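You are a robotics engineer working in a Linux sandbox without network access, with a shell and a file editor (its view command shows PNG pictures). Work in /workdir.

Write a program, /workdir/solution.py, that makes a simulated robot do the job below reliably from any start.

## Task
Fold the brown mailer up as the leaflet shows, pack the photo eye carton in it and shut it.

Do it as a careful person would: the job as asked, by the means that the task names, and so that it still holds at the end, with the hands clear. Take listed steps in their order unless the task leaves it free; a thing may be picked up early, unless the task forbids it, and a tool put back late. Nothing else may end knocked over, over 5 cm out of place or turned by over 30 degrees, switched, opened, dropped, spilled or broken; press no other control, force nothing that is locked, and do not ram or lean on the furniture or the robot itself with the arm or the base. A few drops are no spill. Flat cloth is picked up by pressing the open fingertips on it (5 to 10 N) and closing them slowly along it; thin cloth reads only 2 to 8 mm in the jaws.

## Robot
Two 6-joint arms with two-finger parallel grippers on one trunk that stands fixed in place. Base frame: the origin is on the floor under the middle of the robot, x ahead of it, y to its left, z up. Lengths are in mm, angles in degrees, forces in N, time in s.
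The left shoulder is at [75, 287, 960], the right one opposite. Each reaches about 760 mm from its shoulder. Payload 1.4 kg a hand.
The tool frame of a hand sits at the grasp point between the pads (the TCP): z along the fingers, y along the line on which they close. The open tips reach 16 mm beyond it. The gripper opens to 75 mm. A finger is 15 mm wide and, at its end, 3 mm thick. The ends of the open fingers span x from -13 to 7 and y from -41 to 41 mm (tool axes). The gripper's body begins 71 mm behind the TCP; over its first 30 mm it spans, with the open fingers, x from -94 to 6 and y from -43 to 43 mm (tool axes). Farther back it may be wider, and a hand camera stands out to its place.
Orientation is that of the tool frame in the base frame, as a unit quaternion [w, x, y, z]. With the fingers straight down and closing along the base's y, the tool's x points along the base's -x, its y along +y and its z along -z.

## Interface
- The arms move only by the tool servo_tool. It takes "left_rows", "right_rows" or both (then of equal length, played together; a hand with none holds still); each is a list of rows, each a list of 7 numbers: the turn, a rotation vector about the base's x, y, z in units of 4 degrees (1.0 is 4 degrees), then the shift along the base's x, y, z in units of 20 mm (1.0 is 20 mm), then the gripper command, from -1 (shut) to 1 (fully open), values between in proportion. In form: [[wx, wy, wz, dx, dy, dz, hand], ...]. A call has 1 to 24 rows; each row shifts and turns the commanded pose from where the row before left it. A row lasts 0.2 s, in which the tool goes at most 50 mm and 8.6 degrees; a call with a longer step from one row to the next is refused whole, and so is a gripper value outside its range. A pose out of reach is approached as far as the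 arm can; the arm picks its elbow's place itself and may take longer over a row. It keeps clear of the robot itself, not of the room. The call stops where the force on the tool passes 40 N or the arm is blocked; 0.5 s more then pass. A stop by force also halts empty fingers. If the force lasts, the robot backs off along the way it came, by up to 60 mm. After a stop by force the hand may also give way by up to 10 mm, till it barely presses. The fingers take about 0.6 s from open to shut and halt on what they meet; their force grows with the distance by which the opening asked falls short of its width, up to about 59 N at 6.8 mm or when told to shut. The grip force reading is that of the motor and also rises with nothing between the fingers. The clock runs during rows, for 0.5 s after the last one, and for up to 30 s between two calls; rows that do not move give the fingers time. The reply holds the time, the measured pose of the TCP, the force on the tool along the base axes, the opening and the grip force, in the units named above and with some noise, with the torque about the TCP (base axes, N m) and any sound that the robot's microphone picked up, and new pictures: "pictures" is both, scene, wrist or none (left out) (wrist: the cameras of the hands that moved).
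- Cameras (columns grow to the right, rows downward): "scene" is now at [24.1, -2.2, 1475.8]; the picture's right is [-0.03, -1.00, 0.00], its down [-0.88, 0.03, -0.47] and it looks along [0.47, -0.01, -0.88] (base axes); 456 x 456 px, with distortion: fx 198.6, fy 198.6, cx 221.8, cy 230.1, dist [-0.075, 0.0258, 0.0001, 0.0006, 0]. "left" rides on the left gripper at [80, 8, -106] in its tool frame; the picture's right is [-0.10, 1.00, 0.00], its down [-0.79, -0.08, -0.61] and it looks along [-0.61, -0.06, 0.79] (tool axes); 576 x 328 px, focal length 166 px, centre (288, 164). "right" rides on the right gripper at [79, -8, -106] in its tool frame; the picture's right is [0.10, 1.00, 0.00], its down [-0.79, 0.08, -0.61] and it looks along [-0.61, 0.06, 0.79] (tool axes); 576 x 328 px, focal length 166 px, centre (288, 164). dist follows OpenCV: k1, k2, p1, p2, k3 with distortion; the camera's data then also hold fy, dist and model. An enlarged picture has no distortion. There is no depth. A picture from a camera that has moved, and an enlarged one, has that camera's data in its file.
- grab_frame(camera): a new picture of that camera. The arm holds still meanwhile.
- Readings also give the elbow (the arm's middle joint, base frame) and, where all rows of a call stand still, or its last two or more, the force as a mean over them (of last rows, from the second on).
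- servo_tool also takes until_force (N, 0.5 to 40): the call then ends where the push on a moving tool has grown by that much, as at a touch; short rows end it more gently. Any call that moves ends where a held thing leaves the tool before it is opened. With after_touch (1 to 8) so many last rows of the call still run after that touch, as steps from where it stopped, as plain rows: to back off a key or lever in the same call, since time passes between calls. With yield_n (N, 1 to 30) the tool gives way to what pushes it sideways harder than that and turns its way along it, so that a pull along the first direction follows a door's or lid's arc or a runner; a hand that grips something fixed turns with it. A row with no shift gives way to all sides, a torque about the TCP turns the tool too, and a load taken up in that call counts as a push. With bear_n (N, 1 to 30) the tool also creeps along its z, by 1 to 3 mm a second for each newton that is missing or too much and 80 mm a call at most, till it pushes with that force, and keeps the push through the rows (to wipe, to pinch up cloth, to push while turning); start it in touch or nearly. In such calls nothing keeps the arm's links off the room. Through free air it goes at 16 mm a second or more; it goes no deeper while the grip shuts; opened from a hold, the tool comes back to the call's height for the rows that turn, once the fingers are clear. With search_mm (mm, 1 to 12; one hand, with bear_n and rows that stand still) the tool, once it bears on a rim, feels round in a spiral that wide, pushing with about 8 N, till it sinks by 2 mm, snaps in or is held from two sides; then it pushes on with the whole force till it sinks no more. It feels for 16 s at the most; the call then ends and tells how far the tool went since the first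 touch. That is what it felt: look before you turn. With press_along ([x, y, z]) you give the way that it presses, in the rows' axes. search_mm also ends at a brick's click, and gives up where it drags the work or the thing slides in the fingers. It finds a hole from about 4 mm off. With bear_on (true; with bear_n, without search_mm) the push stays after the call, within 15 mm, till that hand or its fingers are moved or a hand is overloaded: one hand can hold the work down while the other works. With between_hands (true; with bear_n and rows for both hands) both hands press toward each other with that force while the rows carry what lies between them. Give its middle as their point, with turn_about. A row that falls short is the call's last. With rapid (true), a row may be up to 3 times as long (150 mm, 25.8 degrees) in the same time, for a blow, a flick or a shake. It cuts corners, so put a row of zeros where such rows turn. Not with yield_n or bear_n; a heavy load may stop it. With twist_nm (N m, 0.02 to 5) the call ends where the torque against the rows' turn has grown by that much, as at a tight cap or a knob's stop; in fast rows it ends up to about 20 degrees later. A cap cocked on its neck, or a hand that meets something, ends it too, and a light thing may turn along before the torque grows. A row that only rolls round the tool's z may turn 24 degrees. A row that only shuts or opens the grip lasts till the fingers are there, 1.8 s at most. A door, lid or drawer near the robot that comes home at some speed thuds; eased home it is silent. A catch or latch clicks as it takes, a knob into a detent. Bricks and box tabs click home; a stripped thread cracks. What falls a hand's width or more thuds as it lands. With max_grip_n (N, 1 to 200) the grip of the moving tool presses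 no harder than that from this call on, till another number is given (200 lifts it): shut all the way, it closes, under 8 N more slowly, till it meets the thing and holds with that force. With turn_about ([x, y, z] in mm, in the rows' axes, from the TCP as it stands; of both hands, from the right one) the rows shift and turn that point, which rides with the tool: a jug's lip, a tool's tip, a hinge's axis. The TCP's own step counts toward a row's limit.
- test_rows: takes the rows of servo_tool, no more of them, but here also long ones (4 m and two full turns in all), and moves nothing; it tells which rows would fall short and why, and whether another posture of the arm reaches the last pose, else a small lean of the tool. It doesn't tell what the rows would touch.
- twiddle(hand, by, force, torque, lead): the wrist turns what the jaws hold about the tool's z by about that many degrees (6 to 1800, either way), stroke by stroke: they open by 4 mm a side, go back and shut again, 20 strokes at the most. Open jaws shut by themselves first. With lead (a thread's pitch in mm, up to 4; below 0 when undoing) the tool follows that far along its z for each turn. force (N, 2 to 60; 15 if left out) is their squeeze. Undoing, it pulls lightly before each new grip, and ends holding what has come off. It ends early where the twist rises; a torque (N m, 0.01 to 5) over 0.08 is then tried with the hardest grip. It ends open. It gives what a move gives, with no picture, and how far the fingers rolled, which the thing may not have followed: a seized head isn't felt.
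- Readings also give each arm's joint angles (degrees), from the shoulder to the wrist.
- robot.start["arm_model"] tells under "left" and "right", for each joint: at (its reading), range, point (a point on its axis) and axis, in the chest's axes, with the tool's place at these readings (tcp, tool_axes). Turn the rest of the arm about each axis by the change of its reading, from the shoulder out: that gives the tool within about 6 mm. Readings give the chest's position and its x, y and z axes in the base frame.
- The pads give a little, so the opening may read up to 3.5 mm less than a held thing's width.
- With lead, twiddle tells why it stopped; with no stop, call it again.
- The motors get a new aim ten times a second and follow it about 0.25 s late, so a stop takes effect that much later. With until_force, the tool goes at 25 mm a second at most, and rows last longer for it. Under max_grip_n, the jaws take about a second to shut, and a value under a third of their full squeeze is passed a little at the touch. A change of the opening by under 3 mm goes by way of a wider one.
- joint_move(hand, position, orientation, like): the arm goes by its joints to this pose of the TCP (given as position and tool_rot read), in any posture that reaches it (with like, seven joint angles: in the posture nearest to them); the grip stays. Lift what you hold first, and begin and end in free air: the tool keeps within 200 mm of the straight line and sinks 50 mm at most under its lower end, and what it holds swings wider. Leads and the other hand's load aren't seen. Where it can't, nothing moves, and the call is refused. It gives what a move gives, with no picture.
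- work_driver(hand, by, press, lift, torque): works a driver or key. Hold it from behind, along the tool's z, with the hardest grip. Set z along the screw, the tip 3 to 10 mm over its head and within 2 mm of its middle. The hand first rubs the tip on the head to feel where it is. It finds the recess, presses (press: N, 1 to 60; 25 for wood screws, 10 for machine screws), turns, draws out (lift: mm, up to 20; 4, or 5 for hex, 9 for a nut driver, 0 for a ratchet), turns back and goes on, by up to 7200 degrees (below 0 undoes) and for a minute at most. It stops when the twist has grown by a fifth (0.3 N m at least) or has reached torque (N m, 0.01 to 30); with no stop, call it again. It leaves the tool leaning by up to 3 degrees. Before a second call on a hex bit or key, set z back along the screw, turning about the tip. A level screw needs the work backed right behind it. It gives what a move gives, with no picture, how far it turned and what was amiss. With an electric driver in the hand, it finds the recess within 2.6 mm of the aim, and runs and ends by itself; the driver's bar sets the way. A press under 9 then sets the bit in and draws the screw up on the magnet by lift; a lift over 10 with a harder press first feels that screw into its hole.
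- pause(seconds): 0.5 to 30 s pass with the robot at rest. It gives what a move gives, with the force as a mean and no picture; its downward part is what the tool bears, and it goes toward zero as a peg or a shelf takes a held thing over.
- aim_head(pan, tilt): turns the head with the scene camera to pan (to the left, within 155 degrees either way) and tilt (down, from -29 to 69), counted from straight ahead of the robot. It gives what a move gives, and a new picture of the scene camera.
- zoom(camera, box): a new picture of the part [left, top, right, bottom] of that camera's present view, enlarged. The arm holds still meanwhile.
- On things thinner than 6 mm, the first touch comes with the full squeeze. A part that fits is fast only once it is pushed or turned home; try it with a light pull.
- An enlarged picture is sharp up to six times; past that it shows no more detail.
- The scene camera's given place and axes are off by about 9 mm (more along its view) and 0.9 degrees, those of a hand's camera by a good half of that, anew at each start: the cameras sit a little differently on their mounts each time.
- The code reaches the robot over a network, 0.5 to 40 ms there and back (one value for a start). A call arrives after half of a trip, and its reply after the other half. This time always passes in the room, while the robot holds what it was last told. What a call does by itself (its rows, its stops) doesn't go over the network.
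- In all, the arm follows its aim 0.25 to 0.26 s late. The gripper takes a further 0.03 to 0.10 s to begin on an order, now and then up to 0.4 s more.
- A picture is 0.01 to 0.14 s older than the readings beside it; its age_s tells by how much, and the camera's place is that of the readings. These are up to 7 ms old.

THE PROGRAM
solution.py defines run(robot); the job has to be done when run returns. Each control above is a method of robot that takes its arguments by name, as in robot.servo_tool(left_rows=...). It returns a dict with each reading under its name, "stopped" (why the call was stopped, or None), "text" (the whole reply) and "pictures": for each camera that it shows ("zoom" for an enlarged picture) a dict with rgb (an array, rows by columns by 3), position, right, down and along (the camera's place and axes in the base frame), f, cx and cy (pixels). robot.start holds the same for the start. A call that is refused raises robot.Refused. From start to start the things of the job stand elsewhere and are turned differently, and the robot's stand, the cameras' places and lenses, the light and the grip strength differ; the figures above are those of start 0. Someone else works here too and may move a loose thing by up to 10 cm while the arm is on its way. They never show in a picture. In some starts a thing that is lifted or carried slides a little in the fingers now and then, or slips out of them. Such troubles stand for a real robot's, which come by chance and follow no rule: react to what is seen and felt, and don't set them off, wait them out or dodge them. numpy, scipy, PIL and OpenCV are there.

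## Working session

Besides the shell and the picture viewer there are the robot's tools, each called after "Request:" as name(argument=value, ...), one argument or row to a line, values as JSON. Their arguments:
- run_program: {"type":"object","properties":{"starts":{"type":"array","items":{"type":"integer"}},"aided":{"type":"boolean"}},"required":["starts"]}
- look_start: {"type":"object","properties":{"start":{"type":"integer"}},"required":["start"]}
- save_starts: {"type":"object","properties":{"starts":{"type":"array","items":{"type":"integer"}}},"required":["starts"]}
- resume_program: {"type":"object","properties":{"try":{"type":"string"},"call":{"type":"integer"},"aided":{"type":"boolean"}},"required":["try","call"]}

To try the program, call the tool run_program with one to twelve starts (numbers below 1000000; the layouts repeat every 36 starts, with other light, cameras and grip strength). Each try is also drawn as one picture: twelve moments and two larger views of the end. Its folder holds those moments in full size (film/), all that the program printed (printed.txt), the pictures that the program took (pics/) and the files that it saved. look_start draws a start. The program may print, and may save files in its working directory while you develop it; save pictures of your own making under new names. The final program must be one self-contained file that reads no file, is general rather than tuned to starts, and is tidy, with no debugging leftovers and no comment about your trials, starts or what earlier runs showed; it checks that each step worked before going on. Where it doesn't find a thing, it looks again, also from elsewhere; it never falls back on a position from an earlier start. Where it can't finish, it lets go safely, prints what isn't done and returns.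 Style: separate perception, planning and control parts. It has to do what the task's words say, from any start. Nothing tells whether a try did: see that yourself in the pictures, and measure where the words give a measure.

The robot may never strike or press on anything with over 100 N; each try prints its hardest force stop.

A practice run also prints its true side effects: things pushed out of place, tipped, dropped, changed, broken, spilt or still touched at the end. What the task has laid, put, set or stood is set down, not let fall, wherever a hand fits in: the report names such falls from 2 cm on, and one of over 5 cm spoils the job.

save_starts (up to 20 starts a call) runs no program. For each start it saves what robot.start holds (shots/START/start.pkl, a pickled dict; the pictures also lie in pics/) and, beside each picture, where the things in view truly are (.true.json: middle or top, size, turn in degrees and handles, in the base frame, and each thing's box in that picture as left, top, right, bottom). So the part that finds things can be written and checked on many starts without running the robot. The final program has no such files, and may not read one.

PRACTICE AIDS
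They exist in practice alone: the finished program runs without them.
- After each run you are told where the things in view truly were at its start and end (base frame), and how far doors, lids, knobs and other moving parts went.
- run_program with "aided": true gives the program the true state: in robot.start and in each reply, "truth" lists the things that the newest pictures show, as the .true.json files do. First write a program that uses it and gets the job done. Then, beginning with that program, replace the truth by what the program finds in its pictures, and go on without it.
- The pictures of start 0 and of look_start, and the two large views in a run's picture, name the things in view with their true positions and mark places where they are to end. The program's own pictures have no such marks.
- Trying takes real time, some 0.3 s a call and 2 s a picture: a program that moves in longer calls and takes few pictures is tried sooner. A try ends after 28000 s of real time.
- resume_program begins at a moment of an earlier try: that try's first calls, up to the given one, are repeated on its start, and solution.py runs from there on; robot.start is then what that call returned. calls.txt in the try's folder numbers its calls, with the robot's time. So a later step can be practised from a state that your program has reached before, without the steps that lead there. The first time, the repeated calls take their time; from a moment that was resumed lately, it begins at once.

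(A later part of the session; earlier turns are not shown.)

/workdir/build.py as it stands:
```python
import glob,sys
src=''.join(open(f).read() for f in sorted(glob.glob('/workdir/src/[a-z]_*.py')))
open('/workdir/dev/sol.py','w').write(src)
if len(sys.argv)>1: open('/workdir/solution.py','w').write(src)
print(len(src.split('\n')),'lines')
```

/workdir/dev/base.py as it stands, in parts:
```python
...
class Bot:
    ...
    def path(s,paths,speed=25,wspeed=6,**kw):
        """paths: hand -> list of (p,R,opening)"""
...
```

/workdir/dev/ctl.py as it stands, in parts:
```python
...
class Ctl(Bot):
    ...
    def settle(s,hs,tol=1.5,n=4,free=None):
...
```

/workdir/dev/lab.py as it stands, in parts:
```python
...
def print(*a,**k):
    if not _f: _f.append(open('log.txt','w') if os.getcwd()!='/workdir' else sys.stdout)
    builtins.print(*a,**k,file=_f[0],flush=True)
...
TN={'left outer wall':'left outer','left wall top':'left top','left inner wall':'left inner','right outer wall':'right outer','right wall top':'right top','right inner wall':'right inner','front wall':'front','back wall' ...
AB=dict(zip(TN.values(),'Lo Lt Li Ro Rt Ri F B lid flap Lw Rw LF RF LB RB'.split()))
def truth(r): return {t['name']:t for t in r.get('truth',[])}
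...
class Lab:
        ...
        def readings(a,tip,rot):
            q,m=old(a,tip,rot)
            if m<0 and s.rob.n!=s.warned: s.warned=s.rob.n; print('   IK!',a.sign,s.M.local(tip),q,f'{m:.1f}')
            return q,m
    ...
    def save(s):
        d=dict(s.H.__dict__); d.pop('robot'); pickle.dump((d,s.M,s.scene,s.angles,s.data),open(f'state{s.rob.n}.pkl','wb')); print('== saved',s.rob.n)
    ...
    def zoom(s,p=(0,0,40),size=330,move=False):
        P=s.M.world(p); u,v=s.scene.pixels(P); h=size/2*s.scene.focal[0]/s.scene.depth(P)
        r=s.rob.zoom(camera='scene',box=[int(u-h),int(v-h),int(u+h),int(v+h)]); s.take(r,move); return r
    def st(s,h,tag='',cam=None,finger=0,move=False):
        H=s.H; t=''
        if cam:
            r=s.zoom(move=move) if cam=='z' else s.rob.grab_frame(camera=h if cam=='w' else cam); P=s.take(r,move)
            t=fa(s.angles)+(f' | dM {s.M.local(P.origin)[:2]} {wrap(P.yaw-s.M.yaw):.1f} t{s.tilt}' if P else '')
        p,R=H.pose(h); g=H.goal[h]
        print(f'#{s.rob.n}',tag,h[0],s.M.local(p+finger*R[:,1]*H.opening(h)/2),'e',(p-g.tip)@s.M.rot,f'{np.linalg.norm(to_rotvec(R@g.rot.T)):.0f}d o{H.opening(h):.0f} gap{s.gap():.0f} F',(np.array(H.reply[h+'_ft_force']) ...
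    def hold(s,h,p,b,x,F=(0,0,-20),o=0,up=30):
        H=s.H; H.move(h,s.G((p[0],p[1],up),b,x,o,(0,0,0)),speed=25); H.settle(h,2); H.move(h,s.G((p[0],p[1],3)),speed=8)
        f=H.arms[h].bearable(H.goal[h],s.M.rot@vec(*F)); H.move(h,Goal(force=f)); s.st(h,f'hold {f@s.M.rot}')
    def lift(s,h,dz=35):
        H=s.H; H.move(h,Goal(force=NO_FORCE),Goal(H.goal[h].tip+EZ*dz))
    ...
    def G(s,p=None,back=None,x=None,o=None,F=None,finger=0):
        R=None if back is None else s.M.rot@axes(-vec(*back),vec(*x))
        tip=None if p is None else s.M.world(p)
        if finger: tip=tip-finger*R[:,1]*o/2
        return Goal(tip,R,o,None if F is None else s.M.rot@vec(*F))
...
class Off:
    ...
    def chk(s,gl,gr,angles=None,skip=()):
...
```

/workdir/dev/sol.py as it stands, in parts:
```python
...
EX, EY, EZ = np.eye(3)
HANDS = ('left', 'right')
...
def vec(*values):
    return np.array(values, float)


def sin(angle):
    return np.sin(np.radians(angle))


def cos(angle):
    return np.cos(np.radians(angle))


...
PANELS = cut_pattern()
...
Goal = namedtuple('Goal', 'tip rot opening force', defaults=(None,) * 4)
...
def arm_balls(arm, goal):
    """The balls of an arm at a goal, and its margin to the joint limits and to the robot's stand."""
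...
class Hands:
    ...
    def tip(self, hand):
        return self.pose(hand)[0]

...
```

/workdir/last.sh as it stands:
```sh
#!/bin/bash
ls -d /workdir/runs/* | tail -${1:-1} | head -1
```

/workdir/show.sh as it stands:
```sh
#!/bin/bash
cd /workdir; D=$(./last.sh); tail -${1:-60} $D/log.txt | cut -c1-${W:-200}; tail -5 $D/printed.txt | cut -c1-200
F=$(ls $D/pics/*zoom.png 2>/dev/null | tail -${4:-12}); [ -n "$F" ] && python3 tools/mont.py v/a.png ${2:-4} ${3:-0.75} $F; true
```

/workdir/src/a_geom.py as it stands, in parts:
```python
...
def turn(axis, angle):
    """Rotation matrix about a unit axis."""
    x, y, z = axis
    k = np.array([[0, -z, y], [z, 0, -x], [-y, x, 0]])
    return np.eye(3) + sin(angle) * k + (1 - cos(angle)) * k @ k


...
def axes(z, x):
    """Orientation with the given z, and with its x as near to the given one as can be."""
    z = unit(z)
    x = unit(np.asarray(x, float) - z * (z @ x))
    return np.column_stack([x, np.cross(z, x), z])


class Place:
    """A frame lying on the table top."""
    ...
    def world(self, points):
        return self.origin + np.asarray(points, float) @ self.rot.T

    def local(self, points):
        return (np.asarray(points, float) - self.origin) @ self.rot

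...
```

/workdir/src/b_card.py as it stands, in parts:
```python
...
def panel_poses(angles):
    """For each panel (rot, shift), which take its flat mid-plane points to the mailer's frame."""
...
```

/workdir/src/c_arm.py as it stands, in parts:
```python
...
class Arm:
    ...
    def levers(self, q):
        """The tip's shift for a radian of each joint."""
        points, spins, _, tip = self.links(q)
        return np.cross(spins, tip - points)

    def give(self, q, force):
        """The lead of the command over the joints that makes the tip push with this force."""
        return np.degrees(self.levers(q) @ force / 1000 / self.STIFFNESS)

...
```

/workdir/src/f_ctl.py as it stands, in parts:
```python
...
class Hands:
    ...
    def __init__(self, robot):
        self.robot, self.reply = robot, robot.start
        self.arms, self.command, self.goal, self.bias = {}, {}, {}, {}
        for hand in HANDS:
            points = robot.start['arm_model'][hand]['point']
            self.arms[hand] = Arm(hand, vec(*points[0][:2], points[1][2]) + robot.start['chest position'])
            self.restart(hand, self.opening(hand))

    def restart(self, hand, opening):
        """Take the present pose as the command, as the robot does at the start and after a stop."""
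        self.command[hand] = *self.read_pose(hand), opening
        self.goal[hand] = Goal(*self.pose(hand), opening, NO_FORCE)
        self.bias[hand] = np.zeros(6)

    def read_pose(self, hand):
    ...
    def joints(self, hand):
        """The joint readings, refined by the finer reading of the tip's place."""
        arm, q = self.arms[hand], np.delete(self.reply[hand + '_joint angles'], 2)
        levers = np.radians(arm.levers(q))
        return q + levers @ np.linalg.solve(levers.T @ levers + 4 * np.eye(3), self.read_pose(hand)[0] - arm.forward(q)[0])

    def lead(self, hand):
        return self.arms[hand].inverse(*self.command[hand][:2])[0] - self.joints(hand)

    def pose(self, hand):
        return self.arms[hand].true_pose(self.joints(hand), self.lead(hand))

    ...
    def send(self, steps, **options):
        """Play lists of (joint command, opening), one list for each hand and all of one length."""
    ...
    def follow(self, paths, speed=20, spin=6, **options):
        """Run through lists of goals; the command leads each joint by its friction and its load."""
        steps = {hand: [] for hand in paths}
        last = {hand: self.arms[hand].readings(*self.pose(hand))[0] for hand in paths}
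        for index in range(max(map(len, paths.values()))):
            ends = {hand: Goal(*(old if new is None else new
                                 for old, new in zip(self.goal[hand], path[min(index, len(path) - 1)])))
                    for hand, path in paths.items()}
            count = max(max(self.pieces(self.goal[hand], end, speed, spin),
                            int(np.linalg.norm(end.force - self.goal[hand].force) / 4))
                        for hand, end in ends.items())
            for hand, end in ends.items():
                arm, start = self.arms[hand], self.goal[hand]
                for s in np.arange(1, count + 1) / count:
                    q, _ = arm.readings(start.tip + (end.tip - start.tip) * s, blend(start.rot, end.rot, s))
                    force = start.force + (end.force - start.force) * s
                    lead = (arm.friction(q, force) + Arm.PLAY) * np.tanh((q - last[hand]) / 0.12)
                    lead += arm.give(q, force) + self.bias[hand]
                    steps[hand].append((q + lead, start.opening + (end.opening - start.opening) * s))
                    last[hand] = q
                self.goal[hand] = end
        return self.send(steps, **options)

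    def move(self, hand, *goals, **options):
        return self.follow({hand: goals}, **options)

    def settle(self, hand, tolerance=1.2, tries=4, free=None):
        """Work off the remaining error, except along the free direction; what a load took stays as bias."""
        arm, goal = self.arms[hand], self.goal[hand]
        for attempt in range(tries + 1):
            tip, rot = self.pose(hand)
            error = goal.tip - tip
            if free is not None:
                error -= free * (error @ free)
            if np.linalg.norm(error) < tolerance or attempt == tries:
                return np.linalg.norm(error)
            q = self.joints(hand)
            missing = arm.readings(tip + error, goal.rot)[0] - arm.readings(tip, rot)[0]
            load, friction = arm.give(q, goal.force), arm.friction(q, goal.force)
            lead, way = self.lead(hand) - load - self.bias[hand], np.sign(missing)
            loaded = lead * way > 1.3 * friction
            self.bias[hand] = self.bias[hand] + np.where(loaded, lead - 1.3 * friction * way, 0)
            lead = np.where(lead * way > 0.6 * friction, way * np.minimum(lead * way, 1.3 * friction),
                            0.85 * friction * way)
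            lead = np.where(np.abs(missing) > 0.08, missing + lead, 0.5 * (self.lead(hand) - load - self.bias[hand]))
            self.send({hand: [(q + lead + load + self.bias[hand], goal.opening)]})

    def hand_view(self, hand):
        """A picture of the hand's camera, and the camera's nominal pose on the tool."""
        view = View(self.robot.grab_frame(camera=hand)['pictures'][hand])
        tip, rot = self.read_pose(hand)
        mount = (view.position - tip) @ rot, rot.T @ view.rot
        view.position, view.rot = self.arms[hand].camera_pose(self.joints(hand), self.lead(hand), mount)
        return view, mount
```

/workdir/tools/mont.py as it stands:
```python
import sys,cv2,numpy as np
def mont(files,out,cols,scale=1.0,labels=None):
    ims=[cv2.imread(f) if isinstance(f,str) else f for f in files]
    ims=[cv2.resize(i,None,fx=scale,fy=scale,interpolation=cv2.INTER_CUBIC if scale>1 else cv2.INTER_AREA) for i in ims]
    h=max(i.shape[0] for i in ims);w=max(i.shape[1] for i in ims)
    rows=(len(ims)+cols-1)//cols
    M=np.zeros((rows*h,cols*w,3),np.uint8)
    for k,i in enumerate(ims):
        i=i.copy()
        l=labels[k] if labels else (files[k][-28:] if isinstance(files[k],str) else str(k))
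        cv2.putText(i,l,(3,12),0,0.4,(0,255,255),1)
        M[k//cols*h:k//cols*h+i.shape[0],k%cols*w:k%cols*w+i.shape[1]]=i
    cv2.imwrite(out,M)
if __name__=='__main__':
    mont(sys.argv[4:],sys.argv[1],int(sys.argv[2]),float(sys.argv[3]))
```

View /workdir/v/a.png

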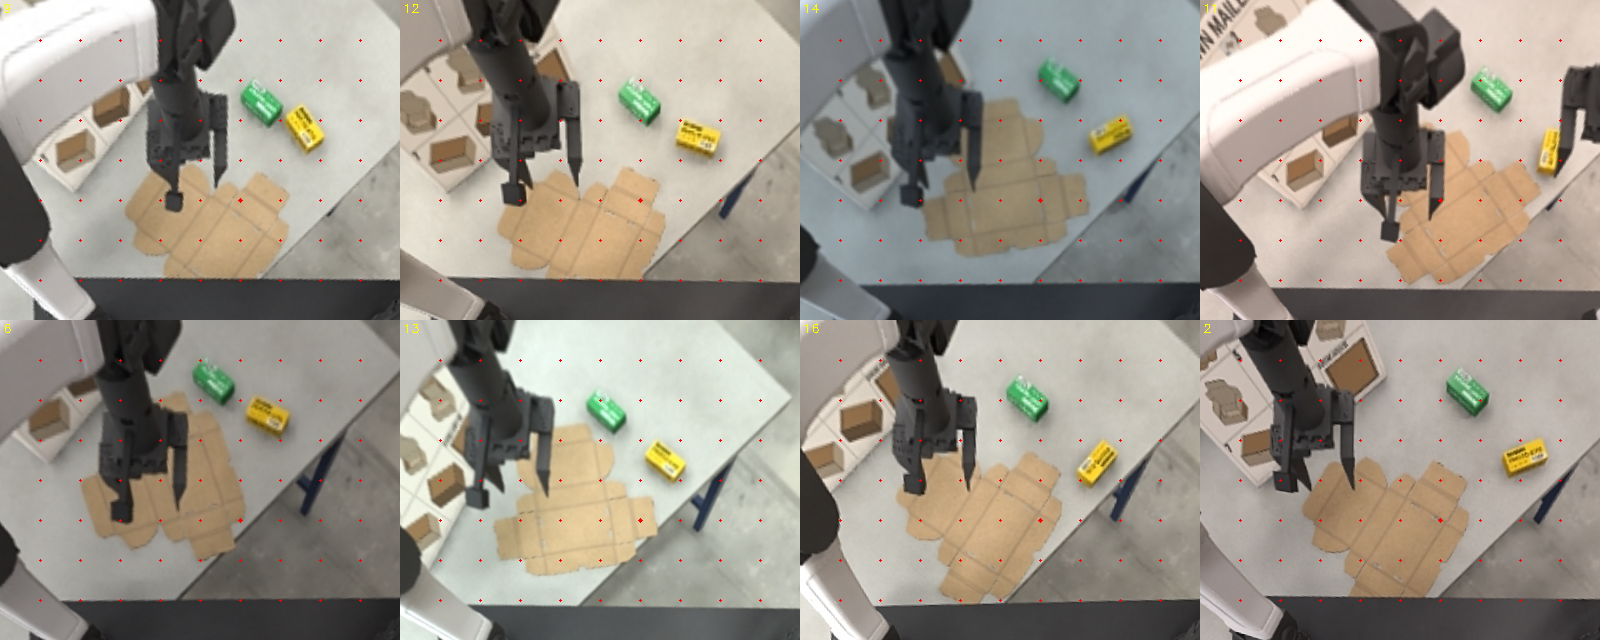

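```bash
cd /workdir; cat >> dev/lab.py <<'E'

def frame(M,angles,name,roll=0,about=93):
    """world pose of a panel's flat coordinates; roll>0 lifts the side away from X=about"""
    rot,sh=panel_poses(angles)[name]; T=turn(EY,roll*np.sign(about)); c=vec(about,0,0)
    return M.rot@T@rot, M.world(c+T@(sh-c))
def pinch(fr,name,spot,lean,xs,o=0,F=None):
    """tip at spot; back = outward turned by lean toward 'along' (=outward x EZ); tool x = xs*along"""
    rot,sh=fr; out=vec(*PANELS[name].outward,0); al=np.cross(EZ,out)
    back=out*cos(lean)+al*sin(lean)
    return Goal(sh+rot@vec(*spot,0),rot@axes(-back,al*xs),o,F)
def _chk(s,tag=''):
    H=s.H; B=[arm_balls(H.arms[h],H.goal[h]) for h in HANDS]
    return ' '.join(f'{h[0]}:lim{b[2]:.0f},st{b[3]:.0f}' for h,b in zip(HANDS,B))
Lab.chk=_chk
E
cat > solution.py <<'E'
import sys; sys.path.insert(0,'/workdir/dev')
from lab import *
def run(robot):
    L=Lab(robot,'037',46); H=L.H; G=L.G
    L.drag(Place(339,21,-60),{'left':vec(-110,30,3),'right':vec(115,15,3)})
    print('overhang',153-L.M.world((62,-109.3,0))[:2]@vec(.7071,.7071))
    H.move('right',Goal(H.tip('right')+EZ*60))
    L.hold('left',(-72,32),(-.36,.18,1),(-1,0,0),(0,-1,-18)); L.save()
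    h='right'; lean=15
    def g(a,e,o,F=0,out=0,tilt=25):
        rot,sh=frame(L.M,{'front':a},'front'); edge=sh+rot@vec(62,-109.3-out,-1.5)
        R=pinch(frame(L.M,{'front':90-tilt},'front'),'front',(0,0),lean,-1).rot
        down=L.M.rot@vec(0,sin(tilt),-cos(tilt)); inw=L.M.rot@vec(0,cos(tilt),sin(tilt))
        return Goal(edge+down*e+inw*o/2,R,o,rot[:,2]*F)
    fs=1 if g(0,0,0).rot[:,1]@L.M.rot[:,1]<0 else -1
    H.move(h,g(0,-90,75,0,12),g(0,-10,75,0,12),speed=35); H.settle(h,1.5)
    H.move(h,g(0,18,75,0,10),speed=8); L.st(h,'down '+L.chk(),'w',fs)
    H.move(h,g(0,18,75,0,-1),speed=4); L.st(h,'in','w',fs)
    H.move(h,*[g(a,18,75,1,-1) for a in (8,16,24,32)],speed=5); L.st(h,'32','z',fs)
    if L.angles['front']<20: return
    H.move(h,g(42,20,60,2),g(52,24,45,2),g(63,28,24,2),speed=7); L.st(h,'63','w',fs)
    def P(a,roll=0,M=None,o=0,F=0): return pinch(frame(M or L.M,{'front':a},'front',roll),'front',(62,-79),lean,-1,o,vec(0,0,-F))
    H.move(h,P(66,o=10),P(68),Goal(),Goal()); L.st(h,f'pinched g{H.reply[h+"_grasp_force"]}','z'); L.save()
    L.lift('left',80)
    H.move(h,P(90),speed=8); H.settle(h,1.5); L.st(h,'90','z')
    H.move(h,P(90,7),spin=3); L.st(h,'roll','z'); L.rob.grab_frame(camera='left')
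    H.move(h,P(90,0),spin=3); L.st(h,'back','z'); L.save()
E
rm -f v/a.png
```

```text
(no output)
```

Request:
resume_program(
  try="runs/037_start14",
  call=46,
  aided=true,
)

```text
start 14: the program ran to its end; ended at 107 s after 25 calls; force stops 0; side effects: mailer is still touched; mailer front is still touched; picture: runs/045_start14/film.png
truly, at the start (base frame, mm): brown mailer middle [382.0, 86.0, 731.0], turned -81.0 degrees; photo eye carton middle [549.0, -175.0, 743.0], turned 117.0 degrees; brown mailer inside top [386.0, 86.0, 733.0], turned -81.0 degrees; brown mailer left front ear middle [283.0, 185.0, 731.0], turned to -0.0 degrees (shut 90.0, open 0.0); brown mailer front wall middle [301.0, 72.0, 731.0], turned to 0.0 degrees (shut 90.0, open 0.0); brown mailer left outer wall middle [363.0, 204.0, 731.0], turned to -0.0 degrees (shut 90.0, open 0.0); brown mailer left wall top middle [358.0, 233.0, 731.0], turned to 0.0 degrees (shut 90.0, open 0.0); brown mailer left inner wall middle [353.0, 262.0, 731.0], turned to 0.0 degrees (shut 90.0, open 0.0); brown mailer left back ear middle [444.0, 212.0, 731.0], turned to 0.0 degrees (shut 90.0, open 0.0); brown mailer back wall middle [465.0, 99.0, 731.0], turned to -0.0 degrees (shut 90.0, open 0.0); brown mailer right front ear middle [321.0, -41.0, 731.0], turned to -0.0 degrees (shut 90.0, open 0.0); brown mailer right outer wall middle [402.0, -33.0, 731.0], turned to -0.0 degrees (shut 90.0, open 0.0); brown mailer left lid wing middle [529.0, 212.0, 731.0], turned to 0.0 degrees (shut 90.0, open 0.0); brown mailer right wall top middle [407.0, -62.0, 731.0], turned to 0.0 degrees (shut 90.0, open 0.0); brown mailer right back ear middle [482.0, -14.0, 731.0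], turned to 0.0 degrees (shut 90.0, open 0.0); brown mailer lid middle [545.0, 112.0, 731.0], turned to -0.0 degrees (shut 90.0, open 0.0)
truly, at the end (base frame, mm): brown mailer middle [337.0, 19.0, 734.0], turned -62.0 degrees; photo eye carton middle [549.0, -175.0, 743.0], turned 117.0 degrees; brown mailer inside top [341.0, 21.0, 735.0], turned -62.0 degrees; brown mailer right front ear middle [320.0, -121.0, 739.0], turned to 0.0 degrees (shut 90.0, open 0.0); brown mailer left outer wall middle [281.0, 125.0, 732.0], turned to 1.6 degrees (shut 90.0, open 0.0); brown mailer left back ear middle [355.0, 159.0, 732.0], turned to 1.4 degrees (shut 90.0, open 0.0); brown mailer front wall middle [265.0, -20.0, 736.0], turned to 6.0 degrees (shut 90.0, open 0.0); brown mailer left wall top middle [266.0, 151.0, 732.0], turned to 0.2 degrees (shut 90.0, open 0.0); brown mailer back wall middle [411.0, 58.0, 734.0], turned to 0.1 degrees (shut 90.0, open 0.0); brown mailer right outer wall middle [394.0, -87.0, 737.0], turned to 0.0 degrees (shut 90.0, open 0.0); brown mailer left inner wall middle [253.0, 177.0, 732.0], turned to -0.0 degrees (shut 90.0, open 0.0); brown mailer right wall top middle [408.0, -113.0, 737.0], turned to 0.3 degrees (shut 90.0, open 0.0); brown mailer left front ear middle [211.0, 81.0, 734.0], turned to 0.9 degrees (shut 90.0, open 0.0); brown mailer left lid wing middle [435.0, 186.0, 732.0], turned to 1.1 degrees (shut 90.0, open 0.0); brown mailer right inner wall middle [422.0, -139.0, 738.0], turned to -0.0 degrees (shut 90.0, open 0.0); brown mailer lid middle [482.0, 97.0, 734.0], turned to -0.0 degrees (shut 90.0, open 0.0)
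truly, parts that move: brown mailer left front ear turns from 90 (shut) to 0 (open) degrees: -0 at the start, -0 to 0.9 on the way, 0.9 at the end; brown mailer front wall turns from 90 (shut) to 0 (open) degrees: 0 at the start, 0 to 6 on the way, 6 at the end; brown mailer left outer wall turns from 90 (shut) to 0 (open) degrees: -0 at the start, -0 to 1.6 on the way, 1.6 at the end; brown mailer left wall top turns from 90 (shut) to 0 (open) degrees: 0 at the start, 0 to 0.2 on the way, 0.2 at the end; brown mailer left inner wall turns from 90 (shut) to 0 (open) degrees: 0 at the start, 0 to 0 on the way, -0 at the end; brown mailer left back ear turns from 90 (shut) to 0 (open) degrees: 0 at the start, 0 to 1.4 on the way, 1.4 at the end; brown mailer back wall turns from 90 (shut) to 0 (open) degrees: -0 at the start, -0 to 0.1 on the way, 0.1 at the end; brown mailer right front ear turns from 90 (shut) to 0 (open) degrees: -0 at the start, -0 to -0 on the way, 0 at the end
```

```bash
cd /workdir; W=260 ./show.sh 40 3 0.9 6
```

```text
#51 dragged l [-108.2   23.7   62. ] e [ 2.5  0.5 -0.6] 1d o0 gap26 F [-1.  1. -2.]  | dM [0. 0.] 0.0 t0
[337.   18.6 -62. ]
overhang 24.191949402597515
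#59 hold [  0.  -1. -18.] l [-77.1  30.9   2.6] e [-5.1 -1.1 -0.4] 1d o0 gap45 F [-0. -0. 18.] 
== saved 59
#67 down l:lim49,st82 r:lim26,st55 r [  61.1 -113.   -15.3] e [-0.9 -1.3  1.1] 0d o75 gap120 F [ 0. -2.  3.]  | dM [0. 0.] 0.0 t0
#69 in r [  61.1 -101.8  -16.1] e [-0.9 -1.2  0.3] 0d o75 gap111 F [-1. -3.  2.]  | dM [0. 0.] 0.0 t0
#71 32 r [  62.  -104.9    6.1] e [  0.1 -10.6  -6.5] 2d o75 gap111 F [-1. -2. -5.] Lo=2 F=6 | dM [-0.2  0.5] 0.4 t1
```

View /workdir/v/a.png

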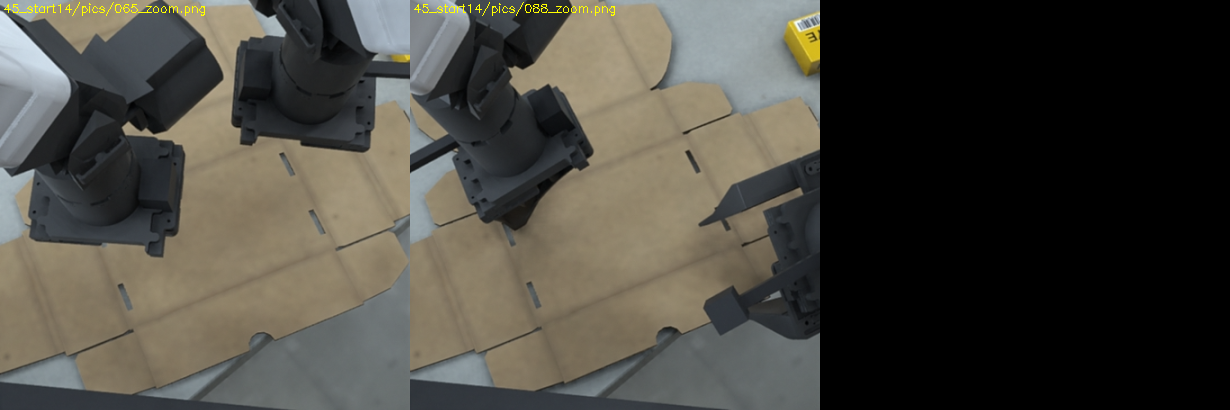

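```bash
cd /workdir; python3 - <<'E'
s=open('solution.py').read()
a=s.index("    L=Lab"); b=s.index("    h='right'")
s=s[:a]+"""    L=Lab(robot,'045',59); H=L.H; G=L.G
    L.lift('left',20)
    L.hold('left',(-25,-35),(-.36,.18,1),(-1,0,0),(1,-1,-18),up=20); L.save()
"""+s[b:]
s=s.replace("""    H.move(h,*[g(a,18,75,1,-1) for a in (8,16,24,32)],speed=5); L.st(h,'32','z',fs)
""","""    H.move(h,*[g(a,18,75,1,0) for a in (5,10)],speed=5); L.st(h,'10','w',fs)
    H.move(h,*[g(a,18,75,1.5,0) for a in (15,20)],speed=5); L.st(h,'20','w',fs)
    H.move(h,*[g(a,18,75,2,0) for a in (26,32)],speed=5); L.st(h,'32','z',fs)
""")
open('solution.py','w').write(s)
E
rm -f v/a.png
```

```text
(no output)
```

Request:
resume_program(
  try="runs/045_start14",
  call=59,
  aided=true,
)

```text
start 14: the program ran to its end; ended at 112 s after 19 calls; force stops 0; side effects: mailer is still touched; mailer front is still touched; picture: runs/046_start14/film.png
truly, at the start (base frame, mm): brown mailer middle [382.0, 86.0, 731.0], turned -81.0 degrees; photo eye carton middle [549.0, -175.0, 743.0], turned 117.0 degrees; brown mailer inside top [386.0, 86.0, 733.0], turned -81.0 degrees; brown mailer left front ear middle [283.0, 185.0, 731.0], turned to -0.0 degrees (shut 90.0, open 0.0); brown mailer front wall middle [301.0, 72.0, 731.0], turned to 0.0 degrees (shut 90.0, open 0.0); brown mailer left outer wall middle [363.0, 204.0, 731.0], turned to -0.0 degrees (shut 90.0, open 0.0); brown mailer left wall top middle [358.0, 233.0, 731.0], turned to 0.0 degrees (shut 90.0, open 0.0); brown mailer left inner wall middle [353.0, 262.0, 731.0], turned to 0.0 degrees (shut 90.0, open 0.0); brown mailer left back ear middle [444.0, 212.0, 731.0], turned to 0.0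 degrees (shut 90.0, open 0.0); brown mailer back wall middle [465.0, 99.0, 731.0], turned to -0.0 degrees (shut 90.0, open 0.0); brown mailer right front ear middle [321.0, -41.0, 731.0], turned to -0.0 degrees (shut 90.0, open 0.0); brown mailer right outer wall middle [402.0, -33.0, 731.0], turned to -0.0 degrees (shut 90.0, open 0.0); brown mailer left lid wing middle [529.0, 212.0, 731.0], turned to 0.0 degrees (shut 90.0, open 0.0); brown mailer right wall top middle [407.0, -62.0, 731.0], turned to 0.0 degrees (shut 90.0, open 0.0); brown mailer right back ear middle [482.0, -14.0, 731.0], turned to 0.0 degrees (shut 90.0, open 0.0); brown mailer lid middle [545.0, 112.0, 731.0], turned to -0.0 degrees (shut 90.0, open 0.0)
truly, at the end (base frame, mm): brown mailer middle [338.0, 19.0, 733.0], turned -61.0 degrees; photo eye carton middle [549.0, -175.0, 743.0], turned 117.0 degrees; brown mailer inside top [341.0, 21.0, 734.0], turned -61.0 degrees; brown mailer right front ear middle [321.0, -120.0, 738.0], turned to 0.0 degrees (shut 90.0, open 0.0); brown mailer left outer wall middle [280.0, 125.0, 731.0], turned to 0.7 degrees (shut 90.0, open 0.0); brown mailer front wall middle [265.0, -20.0, 737.0], turned to 9.0 degrees (shut 90.0, open 0.0); brown mailer left wall top middle [266.0, 151.0, 732.0], turned to 0.2 degrees (shut 90.0, open 0.0); brown mailer left back ear middle [355.0, 159.0, 732.0], turned to 0.7 degrees (shut 90.0, open 0.0); brown mailer right outer wall middle [395.0, -86.0, 734.0], turned to -0.0 degrees (shut 90.0, open 0.0); brown mailer left front ear middle [212.0, 81.0, 735.0], turned to 0.1 degrees (shut 90.0, open 0.0); brown mailer back wall middle [411.0, 59.0, 732.0], turned to 0.0 degrees (shut 90.0, open 0.0); brown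 mailer right wall top middle [409.0, -112.0, 734.0], turned to 0.3 degrees (shut 90.0, open 0.0); brown mailer left inner wall middle [252.0, 177.0, 732.0], turned to -0.0 degrees (shut 90.0, open 0.0); brown mailer right inner wall middle [423.0, -138.0, 735.0], turned to -0.0 degrees (shut 90.0, open 0.0); brown mailer right back ear middle [464.0, -43.0, 734.0], turned to 0.0 degrees (shut 90.0, open 0.0); brown mailer left lid wing middle [435.0, 187.0, 732.0], turned to 0.5 degrees (shut 90.0, open 0.0)
truly, parts that move: brown mailer left front ear turns from 90 (shut) to 0 (open) degrees: -0 at the start, -0 to 0.1 on the way, 0.1 at the end; brown mailer front wall turns from 90 (shut) to 0 (open) degrees: 0 at the start, 0 to 9 on the way, 9 at the end; brown mailer left outer wall turns from 90 (shut) to 0 (open) degrees: -0 at the start, -0 to 0.7 on the way, 0.7 at the end; brown mailer left wall top turns from 90 (shut) to 0 (open) degrees: 0 at the start, 0 to 0.2 on the way, 0.2 at the end; brown mailer left inner wall turns from 90 (shut) to 0 (open) degrees: 0 at the start, 0 to 0 on the way, -0 at the end; brown mailer left back ear turns from 90 (shut) to 0 (open) degrees: 0 at the start, 0 to 0.7 on the way, 0.7 at the end; brown mailer back wall turns from 90 (shut) to 0 (open) degrees: -0 at the start, -0 to -0 on the way, 0 at the end; brown mailer right front ear turns from 90 (shut) to 0 (open) degrees: -0 at the start, -0 to -0 on the way, 0 at the end
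```

```bash
cd /workdir; W=260 ./show.sh 40 3 0.8 6
```

```text
   #61 ! None left hand out of reach, approached as far as the arm can: row 3 (row 3: the arm would meet the other arm; short by 22.0 mm and 0.0 degrees)
   #62 ! None left hand out of reach, approached as far as the arm can: row 1 (row 1: the arm would meet the other arm; short by 13.0 mm and 1.0 degrees)
#63 hold [  1.  -1. -18.] l [-57.8  -1.7   3.8] e [-14.8   0.  -16.2] 3d o0 gap3 F [1. 1. 8.] 
== saved 63
#70 down l:lim52,st71 r:lim26,st55 r [  62.  -113.5  -16.4] e [ 0.1 -1.8 -0.2] 0d o75 gap81 F [ 0. -2.  2.]  | dM [-0.2  0.1] 0.1 t0
#72 in r [ 62.6 -99.9 -16.9] e [ 0.6  0.7 -0.4] 0d o75 gap71 F [-0. -2.  3.]  | dM [-0.2  0.1] 0.1 t0
#74 10 r [  62.4 -102.3   -7.6] e [ 0.4 -1.  -0.8] 1d o75 gap73 F [-2. -2. -5.] F=4 | dM [-0.4  0.2] 0.2 t0
#76 20 r [  62.  -104.    -1.6] e [ 0.  -4.6 -4.2] 1d o75 gap73 F [-1. -2. -5.] F=6 | dM [-0.4  0.2] 0.2 t0
#78 32 r [  61.8 -103.3    6.2] e [-0.4 -8.2 -7. ] 2d o75 gap70 F [ 1. -3. -7.] F=9 | dM [-0.1  0.7] 0.6 t1
```

View /workdir/v/a.png

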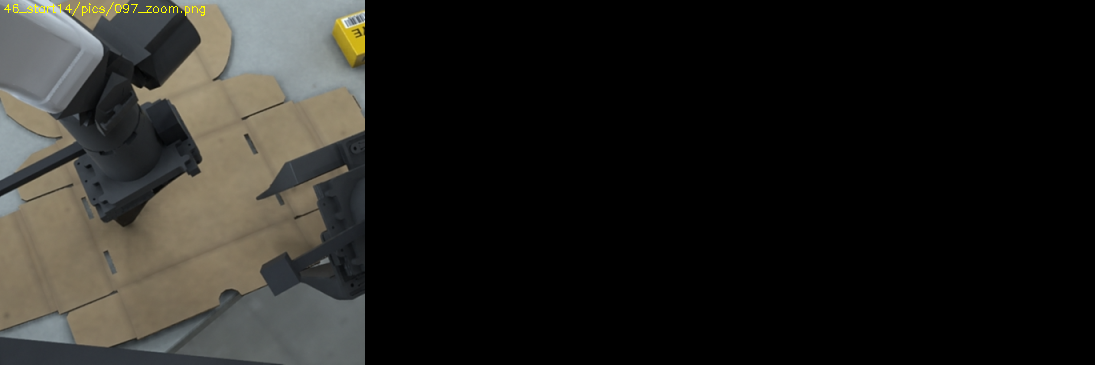

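```bash
cd /workdir; python3 - <<'E'
s=open('solution.py').read()
s=s.replace("    L.lift('left',20)\n","    H.move('right',G((150,-80,130)),speed=35); L.lift('left',20)\n")
a=s.index("    H.move(h,*[g(a,18,75,1,0) for a in (5,10)]"); b=s.index("    if L.angles['front']<20")
s=s[:a]+"""    for a0,a1,F in ((0,8,1),(8,16,2),(16,24,2),(24,34,2)):
        H.move(h,*[g(a,18,75,F,0) for a in ((a0+a1)/2,a1)],speed=5); L.st(h,str(a1),'w',fs)
        H.settle(h,1.5,3); q=H.joints(h); A=H.arms[h]; tau=np.radians(H.lead(h))*A.STIFFNESS*1000
        L.st(h,f'  f{np.linalg.lstsq(A.levers(q)/A.STIFFNESS[:,None],tau/A.STIFFNESS,rcond=None)[0]@L.M.rot}','w',fs)
    L.zoom()
"""+s[b:]
s=s.replace("tilt=25):","tilt=35):").replace("g(52,24,45,2),g(63,28,24,2)","g(48,24,45,2),g(54,28,24,2)").replace("P(66,o=10),P(68)","P(57,o=10),P(60)")
open('solution.py','w').write(s)
E
rm -f v/a.png
```

```text
(no output)
```

Request:
resume_program(
  try="runs/045_start14",
  call=59,
  aided=true,
)

```text
start 14: the program ran to its end; ended at 137 s after 58 calls; force stops 0; side effects: mailer front is still touched; picture: runs/047_start14/film.png
truly, at the start (base frame, mm): brown mailer middle [382.0, 86.0, 731.0], turned -81.0 degrees; photo eye carton middle [549.0, -175.0, 743.0], turned 117.0 degrees; brown mailer inside top [386.0, 86.0, 733.0], turned -81.0 degrees; brown mailer left front ear middle [283.0, 185.0, 731.0], turned to -0.0 degrees (shut 90.0, open 0.0); brown mailer front wall middle [301.0, 72.0, 731.0], turned to 0.0 degrees (shut 90.0, open 0.0); brown mailer left outer wall middle [363.0, 204.0, 731.0], turned to -0.0 degrees (shut 90.0, open 0.0); brown mailer left wall top middle [358.0, 233.0, 731.0], turned to 0.0 degrees (shut 90.0, open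 0.0); brown mailer left inner wall middle [353.0, 262.0, 731.0], turned to 0.0 degrees (shut 90.0, open 0.0); brown mailer left back ear middle [444.0, 212.0, 731.0], turned to 0.0 degrees (shut 90.0, open 0.0); brown mailer back wall middle [465.0, 99.0, 731.0], turned to -0.0 degrees (shut 90.0, open 0.0); brown mailer right front ear middle [321.0, -41.0, 731.0], turned to -0.0 degrees (shut 90.0, open 0.0); brown mailer right outer wall middle [402.0, -33.0, 731.0], turned to -0.0 degrees (shut 90.0, open 0.0); brown mailer left lid wing middle [529.0, 212.0, 731.0], turned to 0.0 degrees (shut 90.0, open 0.0); brown mailer right wall top middle [407.0, -62.0, 731.0], turned to 0.0 degrees (shut 90.0, open 0.0); brown mailer right back ear middle [482.0, -14.0, 731.0], turned to 0.0 degrees (shut 90.0, open 0.0); brown mailer lid middle [545.0, 112.0, 731.0], turned to -0.0 degrees (shut 90.0, open 0.0)
truly, at the end (base frame, mm): brown mailer middle [306.0, 18.0, 731.0], turned -66.0 degrees; photo eye carton middle [549.0, -175.0, 743.0], turned 117.0 degrees; brown mailer inside top [310.0, 20.0, 733.0], turned -66.0 degrees; brown mailer right front ear middle [303.0, -108.0, 757.0], turned to -1.4 degrees (shut 90.0, open 0.0); brown mailer front wall middle [258.0, -3.0, 757.0], turned to 98.0 degrees (shut 90.0, open 0.0); brown mailer right outer wall middle [354.0, -92.0, 732.0], turned to 1.0 degrees (shut 90.0, open 0.0); brown mailer right wall top middle [366.0, -119.0, 733.0], turned to 0.7 degrees (shut 90.0, open 0.0); brown mailer back wall middle [382.0, 51.0, 732.0], turned to -0.0 degrees (shut 90.0, open 0.0); brown mailer right inner wall middle [378.0, -146.0, 733.0], turned to 0.0 degrees (shut 90.0, open 0.0); brown mailer left front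 ear middle [212.0, 102.0, 756.0], turned to 0.1 degrees (shut 90.0, open 0.0); brown mailer left outer wall middle [258.0, 128.0, 732.0], turned to 0.3 degrees (shut 90.0, open 0.0); brown mailer right back ear middle [427.0, -54.0, 732.0], turned to 1.3 degrees (shut 90.0, open 0.0); brown mailer left back ear middle [335.0, 156.0, 732.0], turned to 0.3 degrees (shut 90.0, open 0.0); brown mailer left wall top middle [246.0, 155.0, 732.0], turned to 0.2 degrees (shut 90.0, open 0.0); brown mailer lid middle [457.0, 84.0, 732.0], turned to 0.2 degrees (shut 90.0, open 0.0); brown mailer left inner wall middle [234.0, 182.0, 732.0], turned to -0.0 degrees (shut 90.0, open 0.0)
truly, parts that move: brown mailer left front ear turns from 90 (shut) to 0 (open) degrees: -0 at the start, -0 to 0.1 on the way, 0.1 at the end; brown mailer front wall turns from 90 (shut) to 0 (open) degrees: 0 at the start, 0 to 98 on the way, 98 at the end; brown mailer left outer wall turns from 90 (shut) to 0 (open) degrees: -0 at the start, -0 to 0.3 on the way, 0.3 at the end; brown mailer left wall top turns from 90 (shut) to 0 (open) degrees: 0 at the start, 0 to 0.2 on the way, 0.2 at the end; brown mailer left inner wall turns from 90 (shut) to 0 (open) degrees: 0 at the start, 0 to 0 on the way, -0 at the end; brown mailer left back ear turns from 90 (shut) to 0 (open) degrees: 0 at the start, 0 to 0.3 on the way, 0.3 at the end; brown mailer back wall turns from 90 (shut) to 0 (open) degrees: -0 at the start, -0.1 to 2.8 on the way, -0 at the end; brown mailer right front ear turns from 90 (shut) to 0 (open) degrees: -0 at the start, -1.7 to -0 on the way, -1.4 at the end
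```

```bash
cd /workdir; W=260 ./show.sh 40 3 0.8 6
```

```text
#66 hold [  1.  -1. -18.] l [-29.9 -38.7   2.9] e [-4.9 -3.7 -0.1] 1d o0 gap30 F [-0.  1. 18.] 
== saved 66
#74 down l:lim52,st49 r:lim18,st34 r [  65.2 -104.3  -15.1] e [ 3.5  4.5 -0.3] 1d o75 gap50 F [-0. -1.  2.]  | dM [0. 0.] 0.0 t0
#76 in r [ 65.  -95.8 -14.6] e [3.3 2.1 0.1] 1d o75 gap46 F [-2. -2.  2.]  | dM [0. 0.] 0.0 t0
#78 8 r [ 63.6 -96.4  -9. ] e [ 1.8  2.4 -1.9] 0d o75 gap43 F [ 0.  1. -6.] F=5 | dM [0. 0.] 0.0 t0
#82   f[-3.   4.6 -4.5] r [ 63.3 -99.2  -8.4] e [ 1.4 -0.5 -1.1] 0d o75 gap44 F [ 1. -3.  3.] F=3 | dM [0. 0.] 0.0 t0
#84 16 r [ 63.2 -98.7  -3.8] e [ 1.1 -1.3 -3.9] 1d o75 gap42 F [-0. -1. -7.] F=8 | dM [0. 0.] 0.0 t0
#88   f[-3.8  4.9 -1. ] r [ 62.8 -99.2  -0.2] e [ 0.8 -1.7 -0.4] 1d o75 gap42 F [ 3. -1.  0.] F=10 | dM [0. 0.] 0.0 t0
#90 24 r [ 63.3 -99.1   5.6] e [ 1.2 -3.9 -1.6] 1d o75 gap42 F [-0. -2. -7.] F=15 | dM [0. 0.] 0.0 t0
#94   f[-6.4  9.  -5. ] r [ 62.8 -99.3   4.3] e [ 0.8 -4.  -3.1] 1d o75 gap41 F [ 2. -8.  0.] F=13 | dM [-0.2  0.1] 0.1 t0
#96 34 r [ 62.5 -98.   10. ] e [ 0.4 -6.7 -6. ] 2d o75 gap39 F [-0. -4. -8.] F=19 | dM [-0.4  0.2] 0.2 t0
#100   f[ 2.3  1.5 10.1] r [ 63.1 -94.8  13.1] e [ 0.9 -3.8 -2.4] 1d o75 gap39 F [ 3. -2. -7.] F=22 | dM [-1.   1.2] 0.6 t0
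#103 63 r [ 63.6 -67.8  24.9] e [1.6 5.1 4.9] 1d o25 gap40 F [ 0. -2.  2.] F=45 | dM [-4.   8.2] 5.0 t0
#105 pinched g53.2 r [ 62.8 -59.4  30.2] e [0.8 8.4 9.3] 5d o3 gap37 F [ 2. -7.  2.] F=55 | dM [-4.2  9.1] 5.4 t0
== saved 105
#112 90 r [ 58.  -41.6  33.5] e [-4.  14.9  9.5] 3d o3 gap-27 F [ 2.  4. 19.] Ro=2 RB=2 F=83 | dM [-4.4 25. ] 0.1 t2
#114 roll r [ 55.3 -62.1  36.8] e [-9.9 -5.6  9.2] 8d o3 gap-25 F [-2.  3. 14.] Ro=3 RF=-2 RB=2 F=92 | dM [-3.8 -2.1] -2.9 t3
#117 back r [ 41.1 -84.6  35.8] e [-20.9 -28.1  11.8] 14d o3 gap-25 F [3. 6. 8.] F=98 | dM [-14.2 -27.6] -4.4 t0
== saved 117
```

View /workdir/v/a.png

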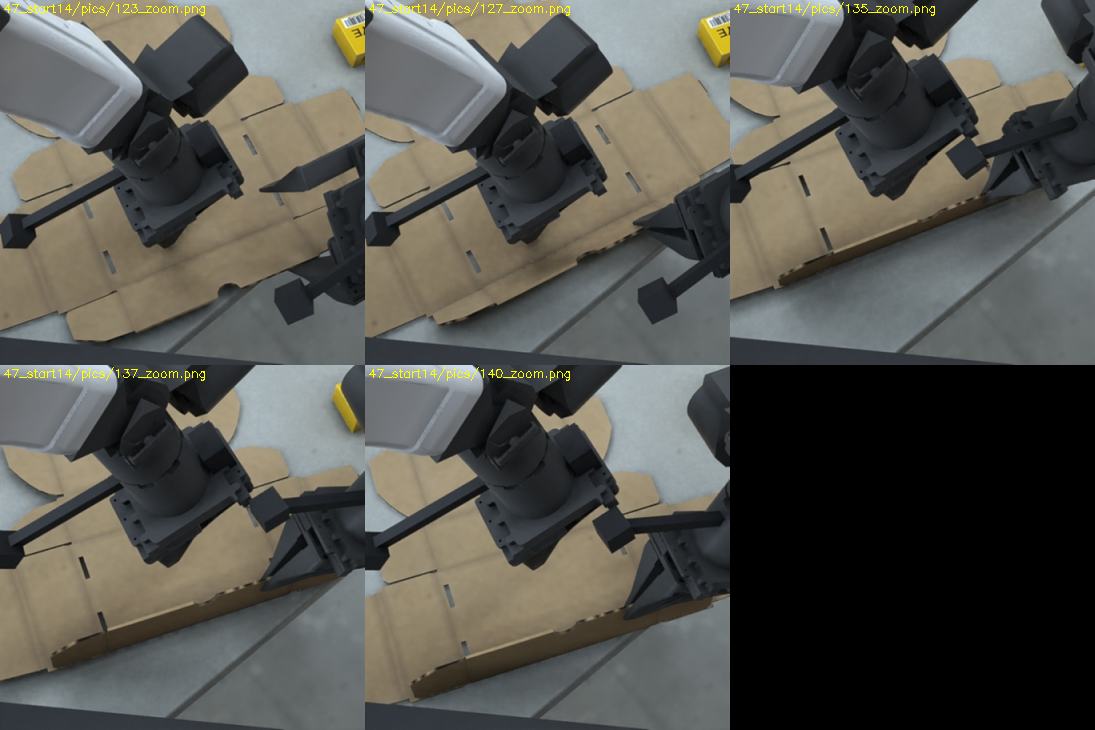

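```bash
cd /workdir
python3 - <<'E'
s=open('/workdir/src/f_ctl.py').read()
a=s.index("    def settle("); b=s.index("    def hand_view")
s=s[:a]+'''    def settle(self, hand, tolerance=1.2, tries=4):
        """In free air, work off the error that the joints' friction has left."""
        arm, goal = self.arms[hand], self.goal[hand]
        for attempt in range(tries + 1):
            tip, rot = self.pose(hand)
            error = np.linalg.norm(goal.tip - tip)
            if error < tolerance or attempt == tries:
                return error
            q = self.joints(hand)
            missing = arm.readings(goal.tip, goal.rot)[0] - arm.readings(tip, rot)[0]
            load, friction = arm.give(q, goal.force), arm.friction(q, goal.force)
            lead, way = self.lead(hand) - load, np.sign(missing)
            start = np.where(lead * way > 0.6 * friction, np.minimum(lead * way, 1.5 * friction), 0.85 * friction)
            lead = np.where(np.abs(missing) > 0.08, missing + way * start, 0.5 * lead)
            self.send({hand: [(q + lead + load, goal.opening)]})

'''+s[b:]
s=s.replace("self.arms, self.command, self.goal, self.bias = {}, {}, {}, {}","self.arms, self.command, self.goal = {}, {}, {}").replace("        self.bias[hand] = np.zeros(6)\n","").replace(" + self.bias[hand]","")
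open('/workdir/src/f_ctl.py','w').write(s)
E
python3 build.py
cat >> dev/lab.py <<'E'
def wristF(L,h):
    """lateral force from the leads of joints 4,5 (friction not removed)"""
    H=L.H; q=H.joints(h); A=H.arms[h]; tau=np.radians(H.lead(h))*A.STIFFNESS*1000; R=H.pose(h)[1]
    return np.linalg.solve((A.levers(q)[3:5]@R)[:,:2],tau[3:5])@R[:,:2].T@L.M.rot
def tilted(M,roll=0,h=0,about=62):
    """world rot,shift of the mailer frame: front hinge lifted by h at X=about, far edge on table"""
    T=turn(EY,roll)@turn(EX,-np.degrees(h/321)); c=vec(about,-56.5,0)
    return M.rot@T, M.world(c+EZ*h-T@c)
def fr2(base,angles,name):
    rot,sh=panel_poses(angles)[name]; return base[0]@rot, base[1]+base[0]@sh
def seen(L,names):
    T=truth(L.rob.last); return ' '.join(f"{AB[TN[k]]}{L.M.local(T['brown mailer '+k]['centre'])}" for k in names if 'brown mailer '+k in T)
E
cat > solution.py <<'E'
import sys; sys.path.insert(0,'/workdir/dev')
from lab import *
def run(robot):
    L=Lab(robot,'047',66); H=L.H; G=L.G
    h='right'; lean=15; tilt=35
    def g(a,e,o,F=0,out=0):
        rot,sh=frame(L.M,{'front':a},'front'); edge=sh+rot@vec(62,-109.3-out,-1.5)
        R=pinch(frame(L.M,{'front':90-tilt},'front'),'front',(0,0),lean,-1).rot
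        down=L.M.rot@vec(0,sin(tilt),-cos(tilt)); inw=L.M.rot@vec(0,cos(tilt),sin(tilt))
        return Goal(edge+down*e+inw*o/2,R,o,inw*F+rot[:,2]*F*.3)
    fs=1 if g(0,0,0).rot[:,1]@L.M.rot[:,1]<0 else -1
    H.move(h,g(0,-90,75,0,12),g(0,-10,75,0,12),speed=35); H.settle(h,1.5)
    H.move(h,g(0,18,75,0,10),g(0,18,75,0,0),speed=6); L.st(h,'in',None,fs)
    H.move(h,g(6,18,75,1.3),g(12,18,75,2.5),g(20,19,75,3),speed=5); L.st(h,f'20 {wristF(L,h)}','w',fs)
    H.move(h,g(28,20,70,3),g(36,22,60,3),speed=5); L.st(h,f'36 {wristF(L,h)}','w',fs)
    H.move(h,g(45,25,45,3),g(53,30,24,3.5),speed=6); L.st(h,f'53 {wristF(L,h)}','w',fs)
    spot=[62,-79]
    def P(a,base=None,o=0,F=0): return pinch(fr2(base or tilted(L.M),{'front':a},'front'),'front',spot,lean,-1,o,vec(0,0,-F))
    H.move(h,P(55,o=10)._replace(force=H.goal[h].force*.6),P(55),Goal(),Goal()); L.st(h,f'pinched g{H.reply[h+"_grasp_force"]}','z',move=True)
    rot,sh=frame(L.M,{'front':55},'front'); spot=((H.tip(h)-sh)@rot)[:2]; print('spot',spot)
    L.lift('left',60); H.move('left',G((-170,40,130),(-.3,0,1),(0,-1,0)),speed=35); L.save()
    H.move(h,P(65,F=3),P(80,F=3),P(92,F=3),P(104,F=3),spin=5); L.st(h,'104 '+L.chk(),'z')
    H.move(h,P(90,F=2),P(75,F=1),P(62),spin=5); L.st(h,'62','w',move=True)
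    H.move(h,P(64,tilted(L.M,6,20)),speed=5,spin=2); L.st(h,'lifted','z'); print(seen(L,['left lid wing','lid','back wall','left inner wall','right inner wall','tuck flap'])); L.save()
    L.rob.grab_frame(camera='left'); print(seen(L,['left lid wing','lid','back wall','left inner wall','right inner wall','tuck flap']))
E
rm -f v/a.png
```

```text
617 lines
```

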